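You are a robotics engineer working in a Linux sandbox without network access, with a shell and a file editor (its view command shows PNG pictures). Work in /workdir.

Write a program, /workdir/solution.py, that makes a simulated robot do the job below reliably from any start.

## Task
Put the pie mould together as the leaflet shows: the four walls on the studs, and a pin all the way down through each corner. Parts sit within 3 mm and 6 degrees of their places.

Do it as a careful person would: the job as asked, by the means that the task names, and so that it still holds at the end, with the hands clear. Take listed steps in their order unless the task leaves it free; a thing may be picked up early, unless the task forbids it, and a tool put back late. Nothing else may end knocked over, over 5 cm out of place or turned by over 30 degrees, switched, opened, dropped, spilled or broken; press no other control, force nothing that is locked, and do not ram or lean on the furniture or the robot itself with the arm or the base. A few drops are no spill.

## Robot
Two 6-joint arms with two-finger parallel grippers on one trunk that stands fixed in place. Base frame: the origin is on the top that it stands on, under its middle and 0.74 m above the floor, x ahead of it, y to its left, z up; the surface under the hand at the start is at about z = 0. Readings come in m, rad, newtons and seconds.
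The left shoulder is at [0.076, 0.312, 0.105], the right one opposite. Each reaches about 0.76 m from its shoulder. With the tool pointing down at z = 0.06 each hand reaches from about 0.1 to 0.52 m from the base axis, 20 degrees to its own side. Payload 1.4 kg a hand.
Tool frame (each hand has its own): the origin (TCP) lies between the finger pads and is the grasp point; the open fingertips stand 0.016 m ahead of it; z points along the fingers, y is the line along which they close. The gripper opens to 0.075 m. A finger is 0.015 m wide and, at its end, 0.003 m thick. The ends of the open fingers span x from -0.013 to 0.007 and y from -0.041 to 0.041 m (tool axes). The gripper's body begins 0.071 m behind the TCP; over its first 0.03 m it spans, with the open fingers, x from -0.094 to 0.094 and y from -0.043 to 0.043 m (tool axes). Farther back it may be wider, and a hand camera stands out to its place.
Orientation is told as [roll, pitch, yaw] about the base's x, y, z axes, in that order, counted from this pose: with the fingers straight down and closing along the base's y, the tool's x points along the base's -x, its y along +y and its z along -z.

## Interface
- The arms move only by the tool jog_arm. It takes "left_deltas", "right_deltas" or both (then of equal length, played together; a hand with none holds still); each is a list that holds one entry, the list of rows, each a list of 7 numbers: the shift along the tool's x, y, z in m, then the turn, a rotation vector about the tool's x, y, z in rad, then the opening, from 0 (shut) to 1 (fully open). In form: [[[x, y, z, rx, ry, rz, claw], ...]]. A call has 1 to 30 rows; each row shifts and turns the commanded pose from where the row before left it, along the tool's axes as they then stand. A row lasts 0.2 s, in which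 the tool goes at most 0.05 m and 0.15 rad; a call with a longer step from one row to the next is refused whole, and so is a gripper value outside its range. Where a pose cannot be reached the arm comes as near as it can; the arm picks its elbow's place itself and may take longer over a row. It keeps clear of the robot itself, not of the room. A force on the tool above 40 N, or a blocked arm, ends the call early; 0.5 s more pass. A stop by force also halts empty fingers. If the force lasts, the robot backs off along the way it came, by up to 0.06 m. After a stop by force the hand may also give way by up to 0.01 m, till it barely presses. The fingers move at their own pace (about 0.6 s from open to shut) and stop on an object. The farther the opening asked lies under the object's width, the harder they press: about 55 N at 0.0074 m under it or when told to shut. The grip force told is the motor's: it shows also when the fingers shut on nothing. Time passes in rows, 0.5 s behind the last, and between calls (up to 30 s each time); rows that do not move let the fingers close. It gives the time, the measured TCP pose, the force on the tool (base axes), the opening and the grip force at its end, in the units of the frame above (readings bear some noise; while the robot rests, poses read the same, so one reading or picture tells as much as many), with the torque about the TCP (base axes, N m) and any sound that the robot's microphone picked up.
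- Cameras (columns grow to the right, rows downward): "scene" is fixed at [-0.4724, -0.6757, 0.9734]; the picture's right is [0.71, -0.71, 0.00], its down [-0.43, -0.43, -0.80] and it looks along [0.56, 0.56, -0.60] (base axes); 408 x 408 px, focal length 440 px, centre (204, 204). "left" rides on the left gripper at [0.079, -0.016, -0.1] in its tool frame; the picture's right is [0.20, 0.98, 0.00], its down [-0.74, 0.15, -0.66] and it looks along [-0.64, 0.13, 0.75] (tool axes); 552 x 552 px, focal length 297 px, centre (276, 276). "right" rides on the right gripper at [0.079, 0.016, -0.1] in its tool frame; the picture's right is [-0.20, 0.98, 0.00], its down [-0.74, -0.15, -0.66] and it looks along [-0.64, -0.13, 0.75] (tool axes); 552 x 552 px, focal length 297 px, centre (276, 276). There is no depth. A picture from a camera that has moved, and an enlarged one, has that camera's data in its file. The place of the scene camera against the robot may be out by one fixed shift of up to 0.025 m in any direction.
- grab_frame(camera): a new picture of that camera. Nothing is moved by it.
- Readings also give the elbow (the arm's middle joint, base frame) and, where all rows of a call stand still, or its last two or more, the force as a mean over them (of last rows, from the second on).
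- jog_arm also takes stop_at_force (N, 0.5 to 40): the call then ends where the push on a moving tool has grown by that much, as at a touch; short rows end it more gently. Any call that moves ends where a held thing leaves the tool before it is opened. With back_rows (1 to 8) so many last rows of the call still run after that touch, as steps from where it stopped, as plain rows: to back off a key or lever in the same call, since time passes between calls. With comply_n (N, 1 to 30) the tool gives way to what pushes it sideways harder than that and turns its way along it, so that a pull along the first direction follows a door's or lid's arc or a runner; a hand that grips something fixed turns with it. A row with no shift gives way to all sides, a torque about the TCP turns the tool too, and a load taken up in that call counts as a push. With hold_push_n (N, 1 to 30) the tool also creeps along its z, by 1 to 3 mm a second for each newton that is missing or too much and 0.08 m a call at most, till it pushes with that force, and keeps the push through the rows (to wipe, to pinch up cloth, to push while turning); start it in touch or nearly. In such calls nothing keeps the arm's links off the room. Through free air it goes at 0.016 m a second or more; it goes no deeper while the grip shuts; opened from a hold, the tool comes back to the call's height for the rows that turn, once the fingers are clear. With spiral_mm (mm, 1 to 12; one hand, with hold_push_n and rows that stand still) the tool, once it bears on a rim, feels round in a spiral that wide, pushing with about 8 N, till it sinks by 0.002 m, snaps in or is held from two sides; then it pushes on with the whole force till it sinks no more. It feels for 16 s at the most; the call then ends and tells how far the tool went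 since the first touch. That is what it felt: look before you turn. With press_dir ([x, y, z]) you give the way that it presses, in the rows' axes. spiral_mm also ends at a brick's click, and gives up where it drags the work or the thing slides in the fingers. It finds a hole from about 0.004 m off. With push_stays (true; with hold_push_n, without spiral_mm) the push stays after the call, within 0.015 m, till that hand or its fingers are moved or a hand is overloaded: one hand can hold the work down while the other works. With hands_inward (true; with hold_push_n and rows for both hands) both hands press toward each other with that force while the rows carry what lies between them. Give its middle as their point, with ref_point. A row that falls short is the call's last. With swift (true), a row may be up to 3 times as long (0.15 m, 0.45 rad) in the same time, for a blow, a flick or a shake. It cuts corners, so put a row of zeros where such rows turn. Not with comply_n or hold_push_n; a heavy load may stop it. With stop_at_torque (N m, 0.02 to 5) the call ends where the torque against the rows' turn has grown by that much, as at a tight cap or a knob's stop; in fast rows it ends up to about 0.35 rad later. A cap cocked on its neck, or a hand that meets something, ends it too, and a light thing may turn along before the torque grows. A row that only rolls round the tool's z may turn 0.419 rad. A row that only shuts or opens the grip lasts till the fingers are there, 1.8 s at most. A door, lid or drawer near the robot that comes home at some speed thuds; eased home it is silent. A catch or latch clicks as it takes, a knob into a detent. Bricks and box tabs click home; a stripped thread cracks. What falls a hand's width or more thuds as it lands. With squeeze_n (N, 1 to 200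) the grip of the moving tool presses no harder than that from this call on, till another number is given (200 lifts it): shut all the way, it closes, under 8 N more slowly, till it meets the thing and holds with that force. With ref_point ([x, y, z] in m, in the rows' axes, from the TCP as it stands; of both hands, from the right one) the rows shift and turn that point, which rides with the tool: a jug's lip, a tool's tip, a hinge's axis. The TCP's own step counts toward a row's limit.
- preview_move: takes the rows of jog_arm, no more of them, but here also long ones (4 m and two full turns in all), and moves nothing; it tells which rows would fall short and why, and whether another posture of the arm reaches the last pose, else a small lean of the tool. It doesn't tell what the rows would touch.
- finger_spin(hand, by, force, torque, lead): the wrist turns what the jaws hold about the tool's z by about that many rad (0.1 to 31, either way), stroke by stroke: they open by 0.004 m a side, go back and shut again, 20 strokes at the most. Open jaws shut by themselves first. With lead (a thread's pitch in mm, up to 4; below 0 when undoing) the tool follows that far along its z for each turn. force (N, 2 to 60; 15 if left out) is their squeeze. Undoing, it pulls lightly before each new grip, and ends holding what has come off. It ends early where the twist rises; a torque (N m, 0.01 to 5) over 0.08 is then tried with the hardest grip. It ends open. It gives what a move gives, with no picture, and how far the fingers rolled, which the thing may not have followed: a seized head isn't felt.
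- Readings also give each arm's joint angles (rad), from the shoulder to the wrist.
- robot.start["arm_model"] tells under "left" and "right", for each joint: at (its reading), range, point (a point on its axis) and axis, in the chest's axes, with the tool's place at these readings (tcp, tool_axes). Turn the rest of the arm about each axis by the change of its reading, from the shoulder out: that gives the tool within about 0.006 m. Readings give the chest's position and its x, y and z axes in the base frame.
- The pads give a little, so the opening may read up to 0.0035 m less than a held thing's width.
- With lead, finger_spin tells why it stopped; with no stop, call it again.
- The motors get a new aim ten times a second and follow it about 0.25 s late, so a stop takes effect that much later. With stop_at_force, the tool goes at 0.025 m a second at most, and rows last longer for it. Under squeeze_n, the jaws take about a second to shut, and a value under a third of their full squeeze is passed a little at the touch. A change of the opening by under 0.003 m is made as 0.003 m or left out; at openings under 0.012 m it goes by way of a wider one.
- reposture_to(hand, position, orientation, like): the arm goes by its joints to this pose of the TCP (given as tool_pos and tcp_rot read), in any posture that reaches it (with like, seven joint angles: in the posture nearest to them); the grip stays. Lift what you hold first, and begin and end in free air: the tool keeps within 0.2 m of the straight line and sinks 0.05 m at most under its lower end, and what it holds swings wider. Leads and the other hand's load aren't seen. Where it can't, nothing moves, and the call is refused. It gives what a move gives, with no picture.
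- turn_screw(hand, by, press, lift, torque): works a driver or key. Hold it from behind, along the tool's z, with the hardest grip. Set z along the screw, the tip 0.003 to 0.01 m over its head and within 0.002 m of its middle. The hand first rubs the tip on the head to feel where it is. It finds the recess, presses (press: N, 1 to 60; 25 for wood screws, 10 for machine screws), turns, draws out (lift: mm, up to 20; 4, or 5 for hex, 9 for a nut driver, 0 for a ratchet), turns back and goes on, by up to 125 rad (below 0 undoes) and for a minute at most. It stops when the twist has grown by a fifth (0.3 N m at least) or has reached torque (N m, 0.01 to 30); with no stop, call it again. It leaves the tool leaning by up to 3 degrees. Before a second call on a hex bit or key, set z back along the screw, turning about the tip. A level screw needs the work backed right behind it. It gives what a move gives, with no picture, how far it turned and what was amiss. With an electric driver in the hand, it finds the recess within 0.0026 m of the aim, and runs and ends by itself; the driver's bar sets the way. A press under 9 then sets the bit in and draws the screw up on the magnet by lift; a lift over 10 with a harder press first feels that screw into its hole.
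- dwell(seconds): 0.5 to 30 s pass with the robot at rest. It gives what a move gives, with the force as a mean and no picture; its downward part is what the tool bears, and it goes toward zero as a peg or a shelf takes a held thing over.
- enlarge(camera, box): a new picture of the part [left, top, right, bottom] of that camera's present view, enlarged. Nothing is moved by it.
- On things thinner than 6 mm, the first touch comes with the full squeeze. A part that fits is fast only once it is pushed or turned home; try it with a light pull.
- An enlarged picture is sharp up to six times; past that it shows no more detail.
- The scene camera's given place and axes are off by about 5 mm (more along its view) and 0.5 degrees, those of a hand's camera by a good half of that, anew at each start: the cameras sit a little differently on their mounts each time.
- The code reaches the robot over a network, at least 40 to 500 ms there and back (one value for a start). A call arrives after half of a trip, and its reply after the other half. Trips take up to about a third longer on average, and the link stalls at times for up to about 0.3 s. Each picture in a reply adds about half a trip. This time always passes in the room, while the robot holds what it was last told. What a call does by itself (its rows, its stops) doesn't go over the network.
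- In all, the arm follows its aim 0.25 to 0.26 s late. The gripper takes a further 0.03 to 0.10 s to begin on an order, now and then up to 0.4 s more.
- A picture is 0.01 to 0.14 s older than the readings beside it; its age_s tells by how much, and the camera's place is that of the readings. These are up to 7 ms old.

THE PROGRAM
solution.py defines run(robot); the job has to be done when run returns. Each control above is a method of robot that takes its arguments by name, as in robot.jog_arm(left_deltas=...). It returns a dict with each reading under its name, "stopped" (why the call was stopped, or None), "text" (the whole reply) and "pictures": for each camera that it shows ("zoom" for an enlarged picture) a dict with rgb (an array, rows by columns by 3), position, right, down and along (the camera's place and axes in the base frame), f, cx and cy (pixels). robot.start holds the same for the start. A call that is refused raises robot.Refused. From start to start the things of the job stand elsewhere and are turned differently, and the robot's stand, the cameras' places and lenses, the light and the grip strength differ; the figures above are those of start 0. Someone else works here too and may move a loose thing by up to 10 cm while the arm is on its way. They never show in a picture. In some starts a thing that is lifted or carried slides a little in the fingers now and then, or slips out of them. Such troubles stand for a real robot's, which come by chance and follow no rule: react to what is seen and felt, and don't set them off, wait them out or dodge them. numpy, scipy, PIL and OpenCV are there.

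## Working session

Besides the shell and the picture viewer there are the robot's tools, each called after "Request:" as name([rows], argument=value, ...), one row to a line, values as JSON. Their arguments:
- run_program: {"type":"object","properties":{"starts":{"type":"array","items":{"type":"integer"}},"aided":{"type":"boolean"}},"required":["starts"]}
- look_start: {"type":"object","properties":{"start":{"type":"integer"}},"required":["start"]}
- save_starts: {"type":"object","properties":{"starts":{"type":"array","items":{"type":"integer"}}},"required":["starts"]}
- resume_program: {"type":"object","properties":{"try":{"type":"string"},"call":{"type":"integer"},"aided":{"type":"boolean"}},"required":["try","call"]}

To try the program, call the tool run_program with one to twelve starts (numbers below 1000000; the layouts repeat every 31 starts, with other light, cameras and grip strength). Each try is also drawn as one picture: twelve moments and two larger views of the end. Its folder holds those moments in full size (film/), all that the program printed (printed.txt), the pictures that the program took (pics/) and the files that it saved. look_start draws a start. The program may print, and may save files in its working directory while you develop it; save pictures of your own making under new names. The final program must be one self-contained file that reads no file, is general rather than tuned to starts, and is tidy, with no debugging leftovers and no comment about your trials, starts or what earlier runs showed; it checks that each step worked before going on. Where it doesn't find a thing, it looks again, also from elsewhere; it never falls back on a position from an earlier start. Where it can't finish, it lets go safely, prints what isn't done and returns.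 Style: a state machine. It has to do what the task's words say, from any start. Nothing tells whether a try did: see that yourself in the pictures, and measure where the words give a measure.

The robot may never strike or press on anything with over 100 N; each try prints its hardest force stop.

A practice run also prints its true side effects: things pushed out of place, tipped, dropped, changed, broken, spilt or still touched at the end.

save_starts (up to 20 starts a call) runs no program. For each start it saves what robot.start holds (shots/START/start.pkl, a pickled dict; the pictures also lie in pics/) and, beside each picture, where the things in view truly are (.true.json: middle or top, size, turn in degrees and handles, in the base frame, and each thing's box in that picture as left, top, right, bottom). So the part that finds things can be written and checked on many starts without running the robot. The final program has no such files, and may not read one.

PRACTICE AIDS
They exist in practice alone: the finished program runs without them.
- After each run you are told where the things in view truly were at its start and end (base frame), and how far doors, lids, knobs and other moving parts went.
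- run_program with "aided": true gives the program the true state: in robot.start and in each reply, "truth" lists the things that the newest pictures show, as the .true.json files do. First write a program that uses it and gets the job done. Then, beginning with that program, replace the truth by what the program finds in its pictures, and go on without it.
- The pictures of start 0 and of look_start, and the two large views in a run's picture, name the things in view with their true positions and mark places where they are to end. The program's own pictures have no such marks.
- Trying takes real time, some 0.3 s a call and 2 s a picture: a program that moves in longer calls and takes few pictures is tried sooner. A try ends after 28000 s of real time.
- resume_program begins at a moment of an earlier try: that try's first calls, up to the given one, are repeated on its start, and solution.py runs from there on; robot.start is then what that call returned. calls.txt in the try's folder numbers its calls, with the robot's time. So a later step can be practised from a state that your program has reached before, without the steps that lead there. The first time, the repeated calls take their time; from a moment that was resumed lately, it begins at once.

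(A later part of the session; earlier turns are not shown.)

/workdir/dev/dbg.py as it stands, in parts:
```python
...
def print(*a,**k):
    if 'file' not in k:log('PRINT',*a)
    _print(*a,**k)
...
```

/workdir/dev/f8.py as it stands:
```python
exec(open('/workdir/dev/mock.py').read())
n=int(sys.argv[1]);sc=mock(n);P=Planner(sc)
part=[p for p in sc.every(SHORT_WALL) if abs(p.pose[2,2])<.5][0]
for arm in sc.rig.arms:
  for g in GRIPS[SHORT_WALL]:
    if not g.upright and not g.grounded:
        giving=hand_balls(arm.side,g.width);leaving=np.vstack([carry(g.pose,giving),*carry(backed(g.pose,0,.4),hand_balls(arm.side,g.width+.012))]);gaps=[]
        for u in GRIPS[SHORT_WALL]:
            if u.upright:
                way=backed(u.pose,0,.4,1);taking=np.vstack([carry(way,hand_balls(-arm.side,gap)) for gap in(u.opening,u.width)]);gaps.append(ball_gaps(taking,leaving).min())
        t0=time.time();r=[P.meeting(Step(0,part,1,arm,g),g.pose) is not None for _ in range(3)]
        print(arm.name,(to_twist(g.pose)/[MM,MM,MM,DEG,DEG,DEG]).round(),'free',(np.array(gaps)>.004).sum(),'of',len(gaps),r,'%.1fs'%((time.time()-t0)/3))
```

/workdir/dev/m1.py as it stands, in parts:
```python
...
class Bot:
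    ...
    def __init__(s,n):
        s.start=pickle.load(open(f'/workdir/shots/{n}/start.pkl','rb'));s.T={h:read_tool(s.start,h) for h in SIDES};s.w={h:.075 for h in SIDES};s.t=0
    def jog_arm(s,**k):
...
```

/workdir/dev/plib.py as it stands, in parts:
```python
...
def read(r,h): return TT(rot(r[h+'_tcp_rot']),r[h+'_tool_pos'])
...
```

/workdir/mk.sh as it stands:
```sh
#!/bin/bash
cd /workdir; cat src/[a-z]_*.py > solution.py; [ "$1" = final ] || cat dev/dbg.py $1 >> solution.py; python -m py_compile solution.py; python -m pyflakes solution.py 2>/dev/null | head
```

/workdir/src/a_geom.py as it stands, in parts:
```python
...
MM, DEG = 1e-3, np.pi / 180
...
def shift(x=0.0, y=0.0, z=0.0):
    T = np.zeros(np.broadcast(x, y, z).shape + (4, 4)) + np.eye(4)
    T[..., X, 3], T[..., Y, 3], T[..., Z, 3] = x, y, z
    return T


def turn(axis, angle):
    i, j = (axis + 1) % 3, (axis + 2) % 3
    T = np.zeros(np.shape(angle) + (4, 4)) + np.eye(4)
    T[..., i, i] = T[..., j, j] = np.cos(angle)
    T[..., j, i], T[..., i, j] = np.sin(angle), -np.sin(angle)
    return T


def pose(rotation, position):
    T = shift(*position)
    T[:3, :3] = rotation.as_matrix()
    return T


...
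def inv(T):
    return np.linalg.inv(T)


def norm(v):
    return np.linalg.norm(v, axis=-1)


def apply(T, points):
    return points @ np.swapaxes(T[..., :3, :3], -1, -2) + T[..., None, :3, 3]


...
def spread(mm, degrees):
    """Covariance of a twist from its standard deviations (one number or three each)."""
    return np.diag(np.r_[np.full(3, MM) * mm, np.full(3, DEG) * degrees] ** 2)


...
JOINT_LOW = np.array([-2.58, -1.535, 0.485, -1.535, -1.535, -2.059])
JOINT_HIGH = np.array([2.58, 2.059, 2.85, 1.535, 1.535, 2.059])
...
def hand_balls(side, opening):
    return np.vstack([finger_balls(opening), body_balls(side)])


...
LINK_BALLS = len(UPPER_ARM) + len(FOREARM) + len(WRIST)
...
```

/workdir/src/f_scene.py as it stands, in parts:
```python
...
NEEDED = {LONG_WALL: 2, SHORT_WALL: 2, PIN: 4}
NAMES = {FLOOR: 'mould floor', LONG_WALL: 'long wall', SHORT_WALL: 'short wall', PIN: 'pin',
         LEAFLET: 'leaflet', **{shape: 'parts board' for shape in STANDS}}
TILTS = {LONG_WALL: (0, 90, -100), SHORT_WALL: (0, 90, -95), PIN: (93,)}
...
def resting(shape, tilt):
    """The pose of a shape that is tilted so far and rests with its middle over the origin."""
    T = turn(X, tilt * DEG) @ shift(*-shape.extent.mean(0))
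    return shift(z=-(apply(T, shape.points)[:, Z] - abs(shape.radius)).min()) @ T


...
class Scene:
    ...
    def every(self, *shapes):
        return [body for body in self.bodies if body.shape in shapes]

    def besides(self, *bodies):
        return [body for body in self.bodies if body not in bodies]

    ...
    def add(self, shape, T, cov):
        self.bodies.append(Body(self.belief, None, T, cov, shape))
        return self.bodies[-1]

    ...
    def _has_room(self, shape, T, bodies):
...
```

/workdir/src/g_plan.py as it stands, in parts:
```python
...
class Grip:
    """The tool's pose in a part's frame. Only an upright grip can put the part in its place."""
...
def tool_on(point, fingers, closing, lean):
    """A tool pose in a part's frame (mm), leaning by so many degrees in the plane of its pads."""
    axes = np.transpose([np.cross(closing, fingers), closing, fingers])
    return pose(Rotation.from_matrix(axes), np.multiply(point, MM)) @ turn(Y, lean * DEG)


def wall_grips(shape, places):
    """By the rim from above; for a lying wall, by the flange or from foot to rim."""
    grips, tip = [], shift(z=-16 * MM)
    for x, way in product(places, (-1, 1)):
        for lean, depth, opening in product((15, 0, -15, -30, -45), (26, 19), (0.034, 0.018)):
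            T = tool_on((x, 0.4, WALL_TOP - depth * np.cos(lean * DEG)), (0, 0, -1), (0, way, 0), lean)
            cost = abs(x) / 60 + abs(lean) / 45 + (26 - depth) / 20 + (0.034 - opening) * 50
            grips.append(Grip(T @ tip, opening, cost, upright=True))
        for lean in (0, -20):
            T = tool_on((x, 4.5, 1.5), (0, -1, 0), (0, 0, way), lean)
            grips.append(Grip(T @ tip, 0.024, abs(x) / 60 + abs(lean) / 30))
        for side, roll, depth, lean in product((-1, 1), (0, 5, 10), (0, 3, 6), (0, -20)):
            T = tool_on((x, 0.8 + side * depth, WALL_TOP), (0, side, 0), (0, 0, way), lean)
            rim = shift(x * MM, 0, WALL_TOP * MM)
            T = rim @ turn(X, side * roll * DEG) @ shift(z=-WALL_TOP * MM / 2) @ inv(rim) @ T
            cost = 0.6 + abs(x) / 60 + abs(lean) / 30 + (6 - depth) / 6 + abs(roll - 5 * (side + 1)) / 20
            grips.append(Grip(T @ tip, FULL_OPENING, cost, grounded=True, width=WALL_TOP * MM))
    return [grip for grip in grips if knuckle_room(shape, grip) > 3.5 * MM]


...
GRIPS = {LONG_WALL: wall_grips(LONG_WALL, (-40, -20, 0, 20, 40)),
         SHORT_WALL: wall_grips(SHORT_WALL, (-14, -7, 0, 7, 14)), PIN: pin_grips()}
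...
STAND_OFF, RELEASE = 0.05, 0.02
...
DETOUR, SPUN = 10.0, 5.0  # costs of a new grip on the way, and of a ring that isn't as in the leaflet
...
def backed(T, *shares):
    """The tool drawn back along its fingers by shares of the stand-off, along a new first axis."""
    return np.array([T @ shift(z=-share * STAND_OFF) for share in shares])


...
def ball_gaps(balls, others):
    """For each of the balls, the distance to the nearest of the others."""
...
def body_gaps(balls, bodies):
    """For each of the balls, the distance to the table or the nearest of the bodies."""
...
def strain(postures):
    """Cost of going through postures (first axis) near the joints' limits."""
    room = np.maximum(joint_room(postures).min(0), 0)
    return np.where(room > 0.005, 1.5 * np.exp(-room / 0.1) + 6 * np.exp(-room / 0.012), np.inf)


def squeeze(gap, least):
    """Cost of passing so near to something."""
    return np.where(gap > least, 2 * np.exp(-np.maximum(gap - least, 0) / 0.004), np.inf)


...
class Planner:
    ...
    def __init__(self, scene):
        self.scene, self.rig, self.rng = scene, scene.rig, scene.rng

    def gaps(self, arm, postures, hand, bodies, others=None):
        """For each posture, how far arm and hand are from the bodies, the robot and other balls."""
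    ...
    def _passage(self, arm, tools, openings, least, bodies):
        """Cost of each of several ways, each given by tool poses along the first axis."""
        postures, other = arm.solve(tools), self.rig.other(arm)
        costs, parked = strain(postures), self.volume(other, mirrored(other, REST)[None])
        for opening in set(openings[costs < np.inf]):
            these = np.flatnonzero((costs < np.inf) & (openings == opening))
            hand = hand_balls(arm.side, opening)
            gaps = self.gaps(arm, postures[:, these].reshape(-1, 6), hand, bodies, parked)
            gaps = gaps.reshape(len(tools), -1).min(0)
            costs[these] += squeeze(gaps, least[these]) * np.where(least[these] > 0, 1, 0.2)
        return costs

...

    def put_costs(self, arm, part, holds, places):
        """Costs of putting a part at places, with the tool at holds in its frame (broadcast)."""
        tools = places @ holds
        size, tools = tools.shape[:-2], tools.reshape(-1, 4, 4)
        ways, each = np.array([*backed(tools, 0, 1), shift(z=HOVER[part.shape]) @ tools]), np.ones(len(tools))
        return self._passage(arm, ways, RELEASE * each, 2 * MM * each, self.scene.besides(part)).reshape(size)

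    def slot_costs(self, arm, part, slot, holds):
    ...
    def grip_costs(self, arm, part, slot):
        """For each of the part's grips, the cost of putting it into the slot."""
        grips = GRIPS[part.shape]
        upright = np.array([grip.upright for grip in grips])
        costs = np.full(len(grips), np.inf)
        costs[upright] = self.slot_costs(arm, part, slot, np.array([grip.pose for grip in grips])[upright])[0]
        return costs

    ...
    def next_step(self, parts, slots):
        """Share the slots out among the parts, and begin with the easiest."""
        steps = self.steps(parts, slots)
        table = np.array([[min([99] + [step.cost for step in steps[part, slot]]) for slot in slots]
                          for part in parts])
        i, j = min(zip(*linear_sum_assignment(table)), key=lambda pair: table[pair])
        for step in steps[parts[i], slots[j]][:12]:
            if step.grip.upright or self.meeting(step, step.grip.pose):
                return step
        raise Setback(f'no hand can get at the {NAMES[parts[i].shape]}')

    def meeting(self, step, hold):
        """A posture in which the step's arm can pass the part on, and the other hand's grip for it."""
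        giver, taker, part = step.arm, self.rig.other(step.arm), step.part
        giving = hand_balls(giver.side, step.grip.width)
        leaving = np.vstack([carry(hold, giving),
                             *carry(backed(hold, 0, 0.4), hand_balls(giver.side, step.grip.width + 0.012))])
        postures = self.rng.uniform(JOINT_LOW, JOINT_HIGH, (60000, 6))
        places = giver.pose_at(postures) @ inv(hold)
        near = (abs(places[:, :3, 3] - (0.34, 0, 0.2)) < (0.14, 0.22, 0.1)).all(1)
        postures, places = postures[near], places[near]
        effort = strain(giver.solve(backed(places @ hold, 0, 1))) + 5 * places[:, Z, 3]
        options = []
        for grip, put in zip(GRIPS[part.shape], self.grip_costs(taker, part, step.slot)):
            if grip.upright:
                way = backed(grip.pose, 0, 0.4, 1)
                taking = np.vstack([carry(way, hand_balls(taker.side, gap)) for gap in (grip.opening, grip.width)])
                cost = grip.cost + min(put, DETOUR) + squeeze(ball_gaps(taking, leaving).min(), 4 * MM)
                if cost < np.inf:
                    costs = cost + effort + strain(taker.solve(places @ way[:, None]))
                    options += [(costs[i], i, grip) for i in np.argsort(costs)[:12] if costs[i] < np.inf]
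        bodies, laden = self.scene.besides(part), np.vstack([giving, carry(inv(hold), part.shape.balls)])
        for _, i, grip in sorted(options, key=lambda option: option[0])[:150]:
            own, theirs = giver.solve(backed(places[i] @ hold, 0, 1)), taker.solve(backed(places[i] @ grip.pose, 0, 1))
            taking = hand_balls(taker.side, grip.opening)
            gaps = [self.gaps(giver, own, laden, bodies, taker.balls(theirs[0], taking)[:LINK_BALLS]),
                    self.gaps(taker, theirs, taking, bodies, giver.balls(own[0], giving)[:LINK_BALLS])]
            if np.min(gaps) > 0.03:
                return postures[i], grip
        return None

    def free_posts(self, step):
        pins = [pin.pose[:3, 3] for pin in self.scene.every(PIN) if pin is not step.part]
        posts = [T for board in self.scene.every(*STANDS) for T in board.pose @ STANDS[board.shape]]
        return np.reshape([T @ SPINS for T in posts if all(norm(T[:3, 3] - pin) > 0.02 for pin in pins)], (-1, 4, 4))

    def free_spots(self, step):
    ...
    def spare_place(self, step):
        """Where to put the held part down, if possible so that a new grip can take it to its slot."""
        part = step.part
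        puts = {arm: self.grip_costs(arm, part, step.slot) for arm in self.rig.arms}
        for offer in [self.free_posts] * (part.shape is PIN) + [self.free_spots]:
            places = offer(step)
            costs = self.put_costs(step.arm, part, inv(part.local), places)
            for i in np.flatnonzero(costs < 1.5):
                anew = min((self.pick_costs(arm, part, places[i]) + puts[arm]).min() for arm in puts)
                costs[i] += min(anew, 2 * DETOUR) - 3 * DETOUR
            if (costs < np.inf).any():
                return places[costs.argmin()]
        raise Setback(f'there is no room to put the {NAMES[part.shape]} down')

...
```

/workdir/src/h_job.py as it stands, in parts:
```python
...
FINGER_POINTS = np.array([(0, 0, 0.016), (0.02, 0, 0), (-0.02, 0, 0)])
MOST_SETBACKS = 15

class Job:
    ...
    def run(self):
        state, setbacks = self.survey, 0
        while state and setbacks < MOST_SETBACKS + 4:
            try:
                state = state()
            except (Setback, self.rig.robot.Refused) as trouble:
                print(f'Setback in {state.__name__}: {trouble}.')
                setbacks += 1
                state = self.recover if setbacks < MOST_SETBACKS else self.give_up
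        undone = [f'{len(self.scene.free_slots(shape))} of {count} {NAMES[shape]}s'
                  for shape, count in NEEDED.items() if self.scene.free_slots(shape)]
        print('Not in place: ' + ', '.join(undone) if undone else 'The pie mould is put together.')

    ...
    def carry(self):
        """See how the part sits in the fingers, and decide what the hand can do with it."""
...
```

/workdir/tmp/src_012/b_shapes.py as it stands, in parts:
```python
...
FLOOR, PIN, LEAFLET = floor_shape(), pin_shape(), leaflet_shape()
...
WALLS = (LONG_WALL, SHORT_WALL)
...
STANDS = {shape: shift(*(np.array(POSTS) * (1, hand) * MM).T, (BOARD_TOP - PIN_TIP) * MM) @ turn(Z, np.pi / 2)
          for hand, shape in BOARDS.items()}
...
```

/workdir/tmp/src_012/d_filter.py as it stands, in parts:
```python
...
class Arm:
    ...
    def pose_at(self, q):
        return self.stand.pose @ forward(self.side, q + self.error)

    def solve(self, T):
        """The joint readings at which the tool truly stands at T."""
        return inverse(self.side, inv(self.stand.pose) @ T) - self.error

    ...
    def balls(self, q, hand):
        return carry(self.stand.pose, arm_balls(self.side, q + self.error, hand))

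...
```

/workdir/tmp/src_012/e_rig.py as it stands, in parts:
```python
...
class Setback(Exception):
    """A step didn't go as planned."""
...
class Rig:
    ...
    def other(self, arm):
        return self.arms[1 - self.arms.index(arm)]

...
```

```bash
cd /workdir && python - <<'E'
def sub(f,a,b,c=1):
    s=open(f).read();assert s.count(a)>=1,(f,a);assert c==0 or s.count(a)==c,(f,a,s.count(a));open(f,'w').write(s.replace(a,b))
s=open('src/g_plan.py').read()
i=s.index('    def meeting(');j=s.index('    def free_posts(')
s=s[:i]+'''    def meeting(self, step, hold):
        """A posture in which the step's arm can pass the part on, and the other hand's grip for it."""
        giver, taker, part = step.arm, self.rig.other(step.arm), step.part
        bodies, giving = self.scene.besides(part), hand_balls(giver.side, step.grip.width)
        leaving = carry(backed(hold, 0, 0.4), hand_balls(giver.side, step.grip.width + 0.012))
        leaving = np.vstack([carry(hold, giving), *leaving])
        laden = np.vstack([giving, carry(inv(hold), part.shape.balls)])
        postures = self.rng.uniform(JOINT_LOW, JOINT_HIGH, (60000, 6))
        places = giver.pose_at(postures) @ inv(hold)
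        places = places[(abs(places[:, :3, 3] - (0.34, 0, 0.2)) < (0.14, 0.22, 0.1)).all(1)]
        places = places[strain(giver.solve(backed(places @ hold, 0, 1))) < np.inf]
        own = giver.solve(backed(places @ hold, 0, 1))
        clear = np.min([self.gaps(giver, postures, laden, bodies) for postures in own], 0) > 0.03
        places, own = places[clear], own[:, clear]
        effort, options = strain(own) + 5 * places[:, Z, 3], []
        for grip, put in zip(GRIPS[part.shape], self.grip_costs(taker, part, step.slot)):
            if grip.upright:
                way = backed(grip.pose, 0, 0.4, 1)
                taking = [carry(way, hand_balls(taker.side, gap)) for gap in (grip.opening, grip.width)]
                cost = grip.cost + min(put, DETOUR) + squeeze(ball_gaps(np.array(taking), leaving).min(), 4 * MM)
                if cost < np.inf:
                    costs = cost + effort + strain(taker.solve(places @ way[:, None]))
                    options += [(costs[i], i, grip) for i in np.argsort(costs)[:20] if costs[i] < np.inf]
        failures = np.zeros(len(places))
        for _, i, grip in sorted(options, key=lambda option: option[0]):
            if failures[i] < 4:
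                theirs, taking = taker.solve(backed(places[i] @ grip.pose, 0, 1)), hand_balls(taker.side, grip.opening)
                gaps = [self.gaps(giver, own[:, i], laden, [], taker.balls(theirs[0], taking)[:LINK_BALLS]),
                        self.gaps(taker, theirs, taking, bodies, giver.balls(own[0, i], giving)[:LINK_BALLS])]
                if np.min(gaps) > 0.03:
                    return own[0, i], grip
                failures[i] += 1
        return None

'''+s[j:]
open('src/g_plan.py','w').write(s)
sub('src/g_plan.py','''        for lean in (0, -20):
            T = tool_on((x, 4.5, 1.5), (0, -1, 0), (0, 0, way), lean)
            grips.append(Grip(T @ tip, 0.024, abs(x) / 60 + abs(lean) / 30))
''','''        for lean, opening in product((0, -20, 15), (0.024, 0.014)):
            T = tool_on((x, 4.5, 1.5), (0, -1, 0), (0, 0, way), lean)
            grips.append(Grip(T @ tip, opening, abs(x) / 60 + abs(lean) / 30 + (0.024 - opening) * 60))
''')
sub('src/g_plan.py','''    def put_costs(self, arm, part, holds, places):
        """Costs of putting a part at places, with the tool at holds in its frame (broadcast)."""
''','''    def put_costs(self, arm, part, holds, places, opening=RELEASE, least=2 * MM):
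        """Costs of putting a part at places, with the tool at holds in its frame (broadcast)."""
''')
sub('src/g_plan.py','''        return self._passage(arm, ways, RELEASE * each, 2 * MM * each, self.scene.besides(part)).reshape(size)
''','''        return self._passage(arm, ways, opening * each, least * each, self.scene.besides(part)).reshape(size)
''')
sub('src/g_plan.py','''            costs = self.put_costs(step.arm, part, inv(part.local), places)
''','''            margins = (step.grip.opening, -8 * MM) if step.grip.grounded else ()
            costs = self.put_costs(step.arm, part, inv(part.local), places, *margins)
''')
sub('src/g_plan.py','''            costs[these] += squeeze(gaps, least[these]) * np.where(least[these] > 0, 1, 0.2)
''','''            costs[these] += squeeze(gaps + self.daring, least[these]) * np.where(least[these] > 0, 1, 0.2)
''')
sub('src/g_plan.py','''        self.scene, self.rig, self.rng = scene, scene.rig, scene.rng
''','''        self.scene, self.rig, self.rng = scene, scene.rig, scene.rng
        self.daring = 0.0  # by how much the fingers' margins are cut where nothing else will do
''')
sub('src/g_plan.py','''        steps = self.steps(parts, slots)
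        table = np.array([[min([99] + [step.cost for step in steps[part, slot]]) for slot in slots]
                          for part in parts])
        i, j = min(zip(*linear_sum_assignment(table)), key=lambda pair: table[pair])
        for step in steps[parts[i], slots[j]][:12]:
            if step.grip.upright or self.meeting(step, step.grip.pose):
                return step
        raise Setback(f'no hand can get at the {NAMES[parts[i].shape]}')
''','''        for self.daring in (0, 2 * MM, 5 * MM):
            steps = self.steps(parts, slots)
            table = np.array([[min([99] + [step.cost for step in steps[part, slot]]) for slot in slots]
                              for part in parts])
            i, j = min(zip(*linear_sum_assignment(table)), key=lambda pair: table[pair])
            for step in steps[parts[i], slots[j]][:8]:
                if step.grip.upright or self.meeting(step, step.grip.pose):
                    return step
        raise Setback(f'no hand can get at the {NAMES[parts[0].shape]}')
''')
sub('src/h_job.py','''        state, setbacks = self.survey, 0
        while state and setbacks < MOST_SETBACKS + 4:
            try:
                state = state()
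            except (Setback, self.rig.robot.Refused) as trouble:
                print(f'Setback in {state.__name__}: {trouble}.')
                setbacks += 1
                state = self.recover if setbacks < MOST_SETBACKS else self.give_up
''','''        state, passed, setbacks = self.survey, 0, 0
        while state and setbacks < MOST_SETBACKS + 4:
            if (passed > MOST_STATES or setbacks >= MOST_SETBACKS) and state != self.finish:
                state = self.give_up
            try:
                state, passed = state(), passed + 1
            except (Setback, self.rig.robot.Refused) as trouble:
                print(f'Setback in {state.__name__}: {trouble}.')
                state, setbacks = self.recover, setbacks + 1
''')
sub('src/h_job.py','MOST_SETBACKS = 15','MOST_SETBACKS, MOST_STATES = 15, 220')
E
python dev/f8.py 28 | awk 'NR%4==3' | head -16;  (MOCKDIR=/workdir/tmp/mockA python dev/m1.py 28 23 > tmp/o1.txt 2>&1 &  MOCKDIR=/workdir/tmp/mockB python dev/m1.py 9 > tmp/o2.txt 2>&1; wait); grep -hE "=====|FETCH|HAND_OVER|SET_ASIDE|PRINT|Trace|found|Error" tmp/mockA/log.txt tmp/mockB/log.txt | grep -v "FETCH pin" | cut -c1-150 | uniq -f1 | head -40
```

```text
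Still running in the background as job /tmp/bash_jobs.1000/89775862b835 (pid 5534).
```

```bash
cd /workdir && cat /tmp/bash_jobs.1000/89775862b835/stdout; ps aux | grep "python" | head; grep -hE "=====|FETCH|HAND_OVER|SET_ASIDE|PRINT|Trace|found|Error" tmp/mockA/log.txt tmp/mockB/log.txt | grep -v "FETCH pin" | cut -c1-150 | uniq -f1 | head -40
```

```text
agent     5561  0.0  0.0   4320  2644 ?        S    16:53   0:00 grep python
   0.0 ===== 28
  27.6 FETCH long1 left slot 0 cost 13.6 grip[0.0 20.5 1.5 0.0 127.3 -127.3] 0.024
  42.4 HAND_OVER long1 left slot 0 cost 13.6 grip[0.0 20.5 1.5 0.0 127.3 -127.3] 0.024
  91.2 FETCH long3 right slot 1 cost 14.3 grip[0.0 -3.7 30.0 -80.0 0.0 0.0] 0.075
 108.4 HAND_OVER long3 right slot 1 cost 14.3 grip[0.0 -3.7 30.0 -80.0 0.0 0.0] 0.075
 132.6 SET_ASIDE long3 left slot 1 cost 14.3 grip[35.9 0.4 52.5 0.0 165.0 0.0] 0.034
 147.4 FETCH long3 right slot 1 cost 0.7 grip[-4.1 0.4 52.5 0.0 165.0 0.0] 0.034
 193.4 FETCH short4 right slot 0 cost 0.8 grip[-8.0 0.4 53.5 0.0 150.0 0.0] 0.034
 236.0 FETCH short2 left slot 1 cost 13.8 grip[7.0 20.5 1.5 90.0 0.0 0.0] 0.024
 254.0 HAND_OVER short2 left slot 1 cost 13.7 grip[0.0 20.5 1.5 90.0 0.0 0.0] 0.024
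 254.0 SET_ASIDE short2 left slot 1 cost 13.7 grip[0.0 20.5 1.5 90.0 0.0 0.0] 0.024
 272.4 FETCH short2 left slot 1 cost 13.8 grip[0.0 20.5 1.5 90.0 0.0 0.0] 0.024
 291.0 HAND_OVER short2 left slot 1 cost 13.8 grip[0.0 20.5 1.5 0.0 127.3 -127.3] 0.024
 545.8 PRINT The pie mould is put together.
 545.8 ===== 23
  29.2 FETCH long1 left slot 1 cost 0.6 grip[0.0 0.4 52.2 0.0 180.0 0.0] 0.034
  63.4 FETCH long3 right slot 0 cost 1.3 grip[11.3 0.4 55.1 166.3 0.0 -68.9] 0.034
  94.2 FETCH short2 left slot 0 cost 0.9 grip[-4.1 0.4 52.5 0.0 165.0 0.0] 0.034
 140.2 PRINT Setback in choose: no hand can get at the short wall.
 150.2 PRINT Not in place: 1 of 2 short walls, 4 of 4 pins
   0.0 ===== 18
  27.6 FETCH long1 left slot 0 cost 0.6 grip[0.0 0.4 52.2 180.0 0.0 0.0] 0.034
  67.4 FETCH long3 right slot 1 cost 1.0 grip[0.0 0.4 52.2 180.0 0.0 0.0] 0.034
 105.6 FETCH short2 left slot 0 cost 0.5 grip[4.1 0.4 52.5 178.5 0.0 -23.5] 0.034
 137.2 FETCH short4 right slot 1 cost 14.9 grip[14.0 13.8 31.1 0.0 127.3 -127.3] 0.075
 155.0 HAND_OVER short4 right slot 1 cost 14.5 grip[14.0 20.5 1.5 0.0 127.3 -127.3] 0.024
 416.2 PRINT The pie mould is put together.
 416.2 ===== 9
  27.6 FETCH short2 left slot 0 cost 14.5 grip[7.0 13.8 31.1 0.0 127.3 -127.3] 0.075
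  41.4 SET_ASIDE short2 left slot 0 cost 14.5 grip[7.0 13.8 31.1 0.0 127.3 -127.3] 0.075
  41.4 PRINT Setback in set_aside: there is no room to put the short wall down.
  41.4 SET_ASIDE short2 left slot 0 cost 14.5 grip[7.0 13.8 31.1 0.0 127.3 -127.3] 0.075
  41.4 PRINT Setback in set_aside: there is no room to put the short wall down.
  41.4 SET_ASIDE short2 left slot 0 cost 14.5 grip[7.0 13.8 31.1 0.0 127.3 -127.3] 0.075
  41.4 PRINT Setback in set_aside: there is no room to put the short wall down.
  41.4 SET_ASIDE short2 left slot 0 cost 14.5 grip[7.0 13.8 31.1 0.0 127.3 -127.3] 0.075
  41.4 PRINT Setback in set_aside: there is no room to put the short wall down.
  41.4 SET_ASIDE short2 left slot 0 cost 14.5 grip[7.0 13.8 31.1 0.0 127.3 -127.3] 0.075
  41.4 PRINT Setback in set_aside: there is no room to put the short wall down.
  41.4 SET_ASIDE short2 left slot 0 cost 14.5 grip[7.0 13.8 31.1 0.0 127.3 -127.3] 0.075
```

```bash
kill 5537; sleep 150; cat /tmp/bash_jobs.1000/89775862b835/stdout; cat /workdir/tmp/o1.txt /workdir/tmp/o2.txt
```

```text
The pie mould is put together.
9 sim 488 cpu 114 pics 103
```

```bash
cat /tmp/bash_jobs.1000/89775862b835/stdout; cat /workdir/tmp/o1.txt
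```

```text
   0.0 ===== 28
  27.6 FETCH long1 left slot 0 cost 13.6 grip[0.0 20.5 1.5 0.0 127.3 -127.3] 0.024
  42.4 HAND_OVER long1 left slot 0 cost 13.6 grip[0.0 20.5 1.5 0.0 127.3 -127.3] 0.024
  91.0 FETCH long3 right slot 1 cost 14.3 grip[0.0 -3.7 30.0 -80.0 0.0 0.0] 0.075
 108.2 HAND_OVER long3 right slot 1 cost 14.3 grip[0.0 -3.7 30.0 -80.0 0.0 0.0] 0.075
 132.4 SET_ASIDE long3 left slot 1 cost 14.3 grip[35.9 0.4 52.5 0.0 165.0 0.0] 0.034
 147.4 FETCH long3 right slot 1 cost 0.7 grip[-4.1 0.4 52.5 0.0 165.0 0.0] 0.034
 193.4 FETCH short4 right slot 0 cost 0.8 grip[-8.0 0.4 53.5 0.0 150.0 0.0] 0.034
 236.2 FETCH short2 left slot 1 cost 13.7 grip[0.0 20.5 1.5 90.0 0.0 0.0] 0.024
 256.4 HAND_OVER short2 left slot 1 cost 13.7 grip[0.0 20.5 1.5 90.0 0.0 0.0] 0.024
 281.4 SET_ASIDE short2 right slot 1 cost 13.7 grip[-8.0 0.4 53.5 0.0 150.0 0.0] 0.034
 301.0 FETCH short2 right slot 1 cost 0.8 grip[4.1 0.4 52.5 178.5 0.0 -23.5] 0.034
 547.0 PRINT The pie mould is put together.
 547.0 ===== 23
  29.2 FETCH long1 left slot 1 cost 0.6 grip[0.0 0.4 52.2 0.0 180.0 0.0] 0.034
  63.4 FETCH long3 right slot 0 cost 1.3 grip[11.3 0.4 55.1 166.3 0.0 -68.9] 0.034
  94.2 FETCH short2 left slot 0 cost 0.9 grip[-4.1 0.4 52.5 0.0 165.0 0.0] 0.034
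 140.2 FETCH short4 right slot 1 cost 15.2 grip[-14.0 20.5 1.5 90.0 0.0 0.0] 0.014
 157.8 HAND_OVER short4 right slot 1 cost 15.2 grip[-14.0 20.5 1.5 90.0 0.0 0.0] 0.014
 409.4 PRINT The pie mould is put together.
   0.0 ===== 9
  27.6 FETCH short2 left slot 0 cost 14.5 grip[7.0 13.8 31.1 0.0 127.3 -127.3] 0.075
  41.4 SET_ASIDE short2 left slot 0 cost 14.5 grip[7.0 13.8 31.1 0.0 127.3 -127.3] 0.075
  56.6 FETCH long1 left slot 0 cost 0.9 grip[0.0 0.4 52.2 0.0 180.0 0.0] 0.034
  99.0 FETCH long3 left slot 1 cost 0.9 grip[8.0 0.4 53.5 173.9 0.0 -46.6] 0.034
 140.0 FETCH short4 right slot 1 cost 13.5 grip[0.0 20.5 1.5 0.0 127.3 -127.3] 0.024
 158.2 HAND_OVER short4 right slot 1 cost 13.5 grip[0.0 20.5 1.5 0.0 127.3 -127.3] 0.024
 213.4 FETCH short2 left slot 0 cost 13.9 grip[0.0 20.5 1.5 90.0 0.0 0.0] 0.024
 236.8 HAND_OVER short2 left slot 0 cost 13.9 grip[0.0 20.5 1.5 90.0 0.0 0.0] 0.024
 488.4 PRINT The pie mould is put together.
The pie mould is put together.
28 sim 547 cpu 121 pics 111
The pie mould is put together.
23 sim 409 cpu 53 pics 95
```

```bash
cd /workdir && cat >> dev/mock.py <<'E'
_mock=mock
def mock(s):
    if s<1000:return _mock(s)
    rng=np.random.default_rng(s);base=s%31
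    sc=_mock(base)
    for w in sc.every(*WALLS):sc.bodies.remove(w)
    fl=sc.floor
    for _ in range(200):
        T=shift(*(fl.pose[:2,3]+rng.uniform(-.04,.04,2)))@turn(Z,rng.uniform(0,6.3))
        if body_gaps(carry(T,FLOOR.balls)+(0,0,.004,0),sc.besides(fl)).min()>.0039 and .2<T[0,3]<.41:fl.local=T;break
    for side in(1,-1):
      for sh in WALLS:
        for k in range(5000):
            tilt=0 if rng.random()<.7 else rng.choice(TILTS[sh][1:])
            x,y=rng.uniform(.13,.51),side*rng.uniform(.05,.6 if side>0 else .48)
            if np.hypot(x-.06,y-.3*side)>.5 or np.hypot(x-.06,y-.3*side)<.11:continue
            T=shift(x,y)@turn(Z,rng.uniform(0,6.3))@resting(sh,tilt)
            for b in sc.every(*STANDS):
                if (abs(apply(inv(b.pose)@T,sh.corners)[:,:2])<(.16,.145)).all():T[2,3]+=.012
            bl=carry(T,sh.balls)+(0,0,.003,0)
            if min(norm(bl[:,:2]-(.06,.3*side)).min()-.06,norm(bl[:,:2]).min()-.08)>0 and body_gaps(bl,sc.bodies).min()>.002 and body_gaps(bl+(0,0,.02,0),sc.every(*NEEDED)).min()>.012 and sc._has_room(sh,T,sc.every(*NEEDED)):
                sc.add(sh,T,spread(1,1));break
    return sc
E
cat > dev/mrand.sh <<'E'
#!/bin/bash
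cd /workdir; d=tmp/mock$1; shift; mkdir -p $d; OMP_NUM_THREADS=1 OPENBLAS_NUM_THREADS=1 MOCKDIR=/workdir/$d nice -n 19 python -u dev/m1.py "$@" > $d/out.txt 2>&1
E
chmod +x dev/mrand.sh; sed -i "s#/workdir/shots/{n}/start.pkl#/workdir/shots/{n%31}/start.pkl#" dev/m1.py; ./mk.sh; nohup dev/mrand.sh A $(seq 1000 1040) >/dev/null 2>&1 &
sleep 100; cat /workdir/tmp/mockA/out.txt
```

```text
Setback in fetch: the left arm cannot reach that far.
Setback in line_up: the left arm has no free way.
Setback in line_up: the left arm has no free way.
Setback in line_up: the left arm has no free way.
Setback in line_up: the left arm has no free way.
Setback in line_up: the left arm has no free way.
Setback in line_up: the left arm has no free way.
Setback in line_up: the left arm has no free way.
Setback in line_up: the left arm has no free way.
Setback in line_up: the left arm has no free way.
Setback in line_up: the left arm has no free way.
Setback in line_up: the left arm has no free way.
Setback in line_up: the left arm has no free way.
Setback in line_up: the left arm has no free way.
Setback in line_up: the left arm has no free way.
Setback in give_up: the left arm has no free way.
Setback in give_up: the left arm has no free way.
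Setback in give_up: the left arm has no free way.
Setback in give_up: the left arm has no free way.
Not in place: 2 of 4 pins
1000 sim 329 cpu 73 pics 92
```

Request:
run_program(starts=[34,40,54,59], aided=true)

```text
start 34: the program ran to its end; ended at 637 s after 318 calls; force stops 0; side effects: none; picture: runs/017_start34/film.png
truly, at the start (base frame, m): mould floor middle [0.398, -0.053, 0.009], turned 4.0 degrees; long mould wall middle [0.426, 0.281, 0.043], turned 72.0 degrees; short mould wall middle [0.304, 0.16, 0.043], turned -118.0 degrees; mould pin middle [0.278, 0.314, 0.051], turned -92.0 degrees; mould pin middle [0.24, 0.366, 0.051], turned -92.0 degrees; long mould wall middle [0.419, -0.332, 0.043], turned -75.0 degrees; short mould wall middle [0.456, -0.205, 0.043], turned 103.0 degrees; mould pin middle [0.34, -0.387, 0.051], turned -75.0 degrees; dark mould parts board middle [0.37, -0.344, 0.021], turned -75.0 degrees; pale mould parts board middle [0.316, 0.277, 0.021], turned -92.0 degrees; mould leaflet middle [0.6, 0.318, 0.133], turned -86.0 degrees
truly, at the end (base frame, m): mould floor middle [0.398, -0.053, 0.009], turned 4.0 degrees; long mould wall middle [0.393, -0.008, 0.037], turned -176.0 degrees; short mould wall middle [0.297, -0.06, 0.037], turned -86.0 degrees; mould pin middle [0.302, -0.103, 0.053], turned 94.0 degrees; mould pin middle [0.296, -0.017, 0.053], turned -176.0 degrees; long mould wall middle [0.401, -0.097, 0.037], turned 4.0 degrees; short mould wall middle [0.498, -0.045, 0.037], turned 95.0 degrees; mould pin middle [0.492, -0.002, 0.053], turned 4.0 degrees; mould pin middle [0.5, -0.089, 0.053], turned 4.0 degrees; pale mould parts board middle [0.316, 0.277, 0.021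], turned -92.0 degrees; dark mould parts board middle [0.371, -0.347, 0.021], turned -75.0 degrees; press leaflet middle [0.135, -0.419, -0.179], turned 180.0 degrees; mould leaflet middle [0.6, 0.318, 0.133], turned -86.0 degrees
truly, parts that move: blue gift box right front ear turns from 90 (shut) to 0 (open) degrees: -0 at the start, -0 to -0 on the way, -0 at the end; blue gift box front wall turns from 90 (shut) to 0 (open) degrees: 0 at the start, 0 to 0 on the way, 0 at the end
The pie mould is put together.

start 40: the program ran to its end; ended at 876 s after 370 calls; force stops 0; side effects: none; picture: runs/017_start40/film.png
truly, at the start (base frame, m): mould floor middle [0.341, 0.126, 0.009], turned 10.0 degrees; long mould wall middle [0.355, 0.395, 0.043], turned 81.0 degrees; short mould wall middle [0.312, 0.203, 0.014], turned 172.0 degrees; mould pin middle [0.276, 0.414, 0.051], turned -93.0 degrees; mould pin middle [0.238, 0.466, 0.051], turned -93.0 degrees; long mould wall middle [0.197, -0.143, 0.043], turned -137.0 degrees; short mould wall middle [0.35, -0.122, 0.022], turned -168.0 degrees; dark mould parts board middle [0.322, -0.249, 0.021], turned -79.0 degrees; pale mould parts board middle [0.313, 0.375, 0.021], turned -93.0 degrees; mould leaflet middle [0.647, 0.387, 0.133], turned -94.0 degrees
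truly, at the end (base frame, m): mould floor middle [0.341, 0.126, 0.009], turned 10.0 degrees; long mould wall middle [0.333, 0.171, 0.037], turned -170.0 degrees; short mould wall middle [0.439, 0.144, 0.037], turned 101.0 degrees; mould pin middle [0.429, 0.186, 0.053], turned -170.0 degrees; mould pin middle [0.236, 0.152, 0.053], turned -171.0 degrees; long mould wall middle [0.349, 0.082, 0.037], turned 10.0 degrees; short mould wall middle [0.242, 0.109, 0.037], turned -80.0 degrees; mould pin middle [0.446, 0.102, 0.053], turned 10.0 degrees; mould pin middle [0.251, 0.067, 0.053], turned 10.0 degrees; pale mould parts board middle [0.313, 0.375, 0.021], turned -93.0 degrees; dark mould parts board middle [0.322, -0.248, 0.021], turned -79.0 degrees
truly, parts that move: blue gift box right front ear turns from 90 (shut) to 0 (open) degrees: -0 at the start, -0 to -0 on the way, -0 at the end
The pie mould is put together.

start 54: the program ran to its end; ended at 794 s after 392 calls; force stops 0; side effects: none; picture: runs/017_start54/film.png
truly, at the start (base frame, m): mould floor middle [0.297, 0.194, 0.009], turned -176.0 degrees; long mould wall middle [0.335, 0.467, 0.043], turned 101.0 degrees; short mould wall middle [0.222, 0.451, 0.043], turned -77.0 degrees; mould pin middle [0.27, 0.511, 0.051], turned -90.0 degrees; mould pin middle [0.23, 0.561, 0.051], turned -90.0 degrees; long mould wall middle [0.469, -0.051, 0.043], turned 73.0 degrees; short mould wall middle [0.131, -0.215, 0.01], turned 89.0 degrees; mould pin middle [0.283, -0.161, 0.051], turned -96.0 degrees; mould pin middle [0.238, -0.207, 0.051], turned -96.0 degrees; dark mould parts board middle [0.327, -0.131, 0.021], turned -96.0 degrees; pale mould parts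 board middle [0.31, 0.475, 0.021], turned -90.0 degrees; gift box leaflet middle [0.034, 0.5, -0.179], turned -90.0 degrees; press leaflet middle [0.135, -0.219, -0.179], turned 180.0 degrees
truly, at the end (base frame, m): mould floor middle [0.297, 0.194, 0.009], turned -176.0 degrees; long mould wall middle [0.293, 0.239, 0.037], turned -176.0 degrees; short mould wall middle [0.396, 0.202, 0.037], turned 94.0 degrees; mould pin middle [0.195, 0.231, 0.053], turned -175.0 degrees; mould pin middle [0.392, 0.245, 0.053], turned -176.0 degrees; long mould wall middle [0.3, 0.15, 0.037], turned 4.0 degrees; short mould wall middle [0.196, 0.187, 0.037], turned -86.0 degrees; mould pin middle [0.201, 0.145, 0.053], turned 4.0 degrees; mould pin middle [0.398, 0.159, 0.053], turned 4.0 degrees; pale mould parts board middle [0.31, 0.475, 0.021], turned -90.0 degrees; dark mould parts board middle [0.326, -0.131, 0.021], turned -96.0 degrees
Setback in fetch: the fingers missed the pin.
The pie mould is put together.

start 59: the program ran to its end; ended at 931 s after 521 calls; force stops 0; side effects: none; picture: runs/017_start59/film.png
truly, at the start (base frame, m): mould floor middle [0.265, 0.067, 0.009], turned -58.0 degrees; long mould wall middle [0.283, 0.584, 0.01], turned -27.0 degrees; short mould wall middle [0.425, 0.366, 0.022], turned -42.0 degrees; mould pin middle [0.264, 0.416, 0.051], turned -94.0 degrees; mould pin middle [0.228, 0.469, 0.051], turned -94.0 degrees; long mould wall middle [0.497, -0.076, 0.004], turned 113.0 degrees; short mould wall middle [0.422, -0.3, 0.043], turned -155.0 degrees; dark mould parts board middle [0.318, -0.246, 0.021], turned -84.0 degrees; pale mould parts board middle [0.303, 0.378, 0.021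], turned -94.0 degrees; mould leaflet middle [0.684, 0.37, 0.133], turned -91.0 degrees
truly, at the end (base frame, m): mould floor middle [0.265, 0.067, 0.009], turned -58.0 degrees; long mould wall middle [0.302, 0.09, 0.037], turned 122.0 degrees; short mould wall middle [0.317, -0.018, 0.037], turned 32.0 degrees; mould pin middle [0.177, 0.127, 0.053], turned 122.0 degrees; mould pin middle [0.249, 0.173, 0.053], turned 122.0 degrees; long mould wall middle [0.227, 0.043, 0.037], turned -58.0 degrees; short mould wall middle [0.212, 0.152, 0.037], turned -148.0 degrees; mould pin middle [0.353, 0.005, 0.053], turned -59.0 degrees; mould pin middle [0.28, -0.04, 0.053], turned 122.0 degrees; pale mould parts board middle [0.303, 0.378, 0.021], turned -94.0 degrees; dark mould parts board middle [0.317, -0.245, 0.021], turned -84.0 degrees
Setback in fetch: the fingers missed the long wall.
Setback in line_up: the short wall is not to be seen in the fingers.
Setback in line_up: the short wall is not to be seen in the fingers.
Setback in line_up: the short wall is not to be seen in the fingers.
Setback in line_up: the short wall is not to be seen in the fingers.
Setback in line_up: the short wall is not to be seen in the fingers.
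Setback in line_up: the short wall is not to be seen in the fingers.
Setback in line_up: the short wall is not to be seen in the fingers.
Setback in line_up: the short wall is not to be seen in the fingers.
Setback in line_up: the short wall is not to be seen in the fingers.
Setback in line_up: the short wall is not to be seen in the fingers.
Setback in line_up: the short wall is not to be seen in the fingers.
The pie mould is put together.
```

```bash
cd /workdir; ls runs/017_start59; cut -c1-200 runs/017_start59/printed.txt | head -5; grep -nE "FETCH|HAND_OVER|SET_ASIDE|PRINT|LINE_UP|SURVEY" runs/017_start59/log.txt | cut -c1-140 | head -50; grep -c . tmp/mockA/out.txt; grep -v "^The pie" tmp/mockA/out.txt | uniq -c | head -70
```

```text
calls.txt
dump.pkl
film
film.png
log.txt
pics
printed.txt
solution.py
Setback in fetch: the fingers missed the long wall.
Setback in line_up: the short wall is not to be seen in the fingers.
Setback in line_up: the short wall is not to be seen in the fingers.
Setback in line_up: the short wall is not to be seen in the fingers.
Setback in line_up: the short wall is not to be seen in the fingers.
1:   0.0 SURVEY
14:  30.4 FETCH long6 left slot 1 cost 13.6 grip[0.0 20.5 1.5 0.0 127.3 -127.3] 0.024
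26:  80.2 PRINT Setback in fetch: the fingers missed the long wall.
28:  80.2 FETCH long6 left slot 1 cost 13.4 grip[0.0 20.5 1.5 90.0 0.0 0.0] 0.024
40: 104.4 HAND_OVER long6 left slot 1 cost 13.4 grip[0.0 20.5 1.5 90.0 0.0 0.0] 0.024
56: 138.3 LINE_UP long6 right slot 1 cost 13.4 grip[4.1 0.4 52.5 -0.0 -165.0 -0.0] 0.034
111: 186.2 FETCH long4 right slot 0 cost 14.5 grip[0.0 -3.7 30.0 -80.0 0.0 0.0] 0.075
124: 211.6 HAND_OVER long4 right slot 0 cost 14.3 grip[0.0 -3.7 30.0 -80.0 0.0 0.0] 0.075
142: 249.7 LINE_UP long4 left slot 0 cost 14.3 grip[31.3 0.4 55.1 166.3 0.0 -68.9] 0.034
184: 293.8 FETCH short5 right slot 1 cost 0.8 grip[-8.0 0.4 53.5 0.0 150.0 0.0] 0.034
196: 316.7 LINE_UP short5 right slot 1 cost 0.8 grip[-8.0 0.4 53.5 0.0 150.0 0.0] 0.034
211: 330.6 PRINT Setback in line_up: the short wall is not to be seen in the fingers.
216: 338.6 LINE_UP short5 right slot 1 cost 0.8 grip[-8.0 0.4 53.5 0.0 150.0 0.0] 0.034
231: 347.8 PRINT Setback in line_up: the short wall is not to be seen in the fingers.
236: 355.6 LINE_UP short5 right slot 1 cost 0.8 grip[-8.0 0.4 53.5 0.0 150.0 0.0] 0.034
251: 364.5 PRINT Setback in line_up: the short wall is not to be seen in the fingers.
256: 372.6 LINE_UP short5 right slot 1 cost 0.8 grip[-8.0 0.4 53.5 0.0 150.0 0.0] 0.034
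271: 381.6 PRINT Setback in line_up: the short wall is not to be seen in the fingers.
276: 388.9 LINE_UP short5 right slot 1 cost 0.8 grip[-8.0 0.4 53.5 0.0 150.0 0.0] 0.034
291: 398.1 PRINT Setback in line_up: the short wall is not to be seen in the fingers.
296: 405.7 LINE_UP short5 right slot 1 cost 0.8 grip[-8.0 0.4 53.5 0.0 150.0 0.0] 0.034
311: 414.7 PRINT Setback in line_up: the short wall is not to be seen in the fingers.
316: 422.8 LINE_UP short5 right slot 1 cost 0.8 grip[-8.0 0.4 53.5 0.0 150.0 0.0] 0.034
331: 431.7 PRINT Setback in line_up: the short wall is not to be seen in the fingers.
336: 439.5 LINE_UP short5 right slot 1 cost 0.8 grip[-8.0 0.4 53.5 0.0 150.0 0.0] 0.034
351: 448.4 PRINT Setback in line_up: the short wall is not to be seen in the fingers.
356: 456.2 LINE_UP short5 right slot 1 cost 0.8 grip[-8.0 0.4 53.5 0.0 150.0 0.0] 0.034
371: 465.3 PRINT Setback in line_up: the short wall is not to be seen in the fingers.
376: 473.0 LINE_UP short5 right slot 1 cost 0.8 grip[-8.0 0.4 53.5 0.0 150.0 0.0] 0.034
391: 481.9 PRINT Setback in line_up: the short wall is not to be seen in the fingers.
396: 489.3 LINE_UP short5 right slot 1 cost 0.8 grip[-8.0 0.4 53.5 0.0 150.0 0.0] 0.034
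411: 498.1 PRINT Setback in line_up: the short wall is not to be seen in the fingers.
416: 505.8 LINE_UP short5 right slot 1 cost 0.8 grip[-8.0 0.4 53.5 0.0 150.0 0.0] 0.034
457: 541.6 FETCH short7 left slot 0 cost 13.5 grip[0.0 20.5 1.5 90.0 0.0 0.0] 0.024
471: 571.1 HAND_OVER short7 left slot 0 cost 13.4 grip[0.0 20.5 1.5 90.0 0.0 0.0] 0.024
486: 605.7 LINE_UP short7 right slot 0 cost 13.4 grip[-2.7 0.4 60.1 166.3 0.0 -68.9] 0.034
527: 648.2 FETCH pin11 left slot 2 cost 1.3 grip[-4.6 0.0 7.6 0.0 165.0 0.0] 0.026
543: 676.3 LINE_UP pin11 left slot 2 cost 1.3 grip[-4.6 0.0 7.6 0.0 165.0 0.0] 0.026
574: 711.4 FETCH pin10 left slot 3 cost 1.4 grip[-4.6 0.0 7.6 0.0 165.0 0.0] 0.026
590: 740.0 LINE_UP pin10 left slot 3 cost 1.3 grip[-4.6 0.0 7.6 0.0 165.0 0.0] 0.026
632: 780.4 FETCH pin8 left slot 0 cost 2.1 grip[7.8 0.0 4.2 166.3 0.0 -68.9] 0.026
651: 812.8 LINE_UP pin8 left slot 0 cost 2.4 grip[7.8 0.0 4.2 166.3 0.0 -68.9] 0.026
684: 845.9 FETCH pin9 right slot 1 cost 3.0 grip[6.4 0.0 6.1 173.9 0.0 -46.6] 0.026
702: 878.8 LINE_UP pin9 right slot 1 cost 3.0 grip[6.4 0.0 6.1 173.9 0.0 -46.6] 0.026
745: 931.4 PRINT The pie mould is put together.
139
      1 Setback in fetch: the left arm cannot reach that far.
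     14 Setback in line_up: the left arm has no free way.
      4 Setback in give_up: the left arm has no free way.
      1 Not in place: 2 of 4 pins
      1 1000 sim 329 cpu 73 pics 92
      1 1001 sim 426 cpu 55 pics 95
      1 Setback in fetch: the right arm cannot reach that far.
     14 Setback in line_up: the right arm has no free way.
      4 Setback in give_up: the right arm has no free way.
      1 Not in place: 1 of 4 pins
      1 1002 sim 348 cpu 73 pics 97
      1 Setback in fetch: the right arm cannot reach that far.
     14 Setback in line_up: the right arm has no free way.
      4 Setback in give_up: the right arm has no free way.
      1 Not in place: 1 of 4 pins
      1 1003 sim 357 cpu 107 pics 101
      1 1004 sim 417 cpu 180 pics 99
      1 1005 sim 497 cpu 100 pics 103
      1 1006 sim 388 cpu 44 pics 91
      1 1007 sim 480 cpu 86 pics 103
      1 1008 sim 430 cpu 50 pics 95
      1 1009 sim 400 cpu 49 pics 95
      1 1010 sim 437 cpu 69 pics 99
      1 1011 sim 435 cpu 45 pics 95
      1 1012 sim 421 cpu 63 pics 95
      1 Setback in fetch: the left arm cannot reach that far.
     14 Setback in line_up: the left arm has no free way.
      4 Setback in give_up: the left arm has no free way.
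      1 Not in place: 2 of 4 pins
      1 1013 sim 321 cpu 77 pics 92
      1 1014 sim 511 cpu 99 pics 107
      1 1015 sim 427 cpu 56 pics 99
      1 1016 sim 387 cpu 45 pics 91
      1 1017 sim 434 cpu 53 pics 95
      1 1018 sim 447 cpu 55 pics 95
      1 1019 sim 440 cpu 59 pics 99
      1 1020 sim 413 cpu 65 pics 95
      1 1021 sim 453 cpu 85 pics 99
      1 1022 sim 474 cpu 91 pics 99
      1 1023 sim 410 cpu 61 pics 95
      1 1024 sim 384 cpu 54 pics 91
      1 1025 sim 459 cpu 115 pics 99
      1 Setback in hand_over: the left arm has no free way.
      1 1026 sim 494 cpu 146 pics 106
      1 1027 sim 386 cpu 52 pics 91
      1 1028 sim 426 cpu 70 pics 95
      1 1029 sim 414 cpu 71 pics 95
      1 1030 sim 424 cpu 75 pics 95
```

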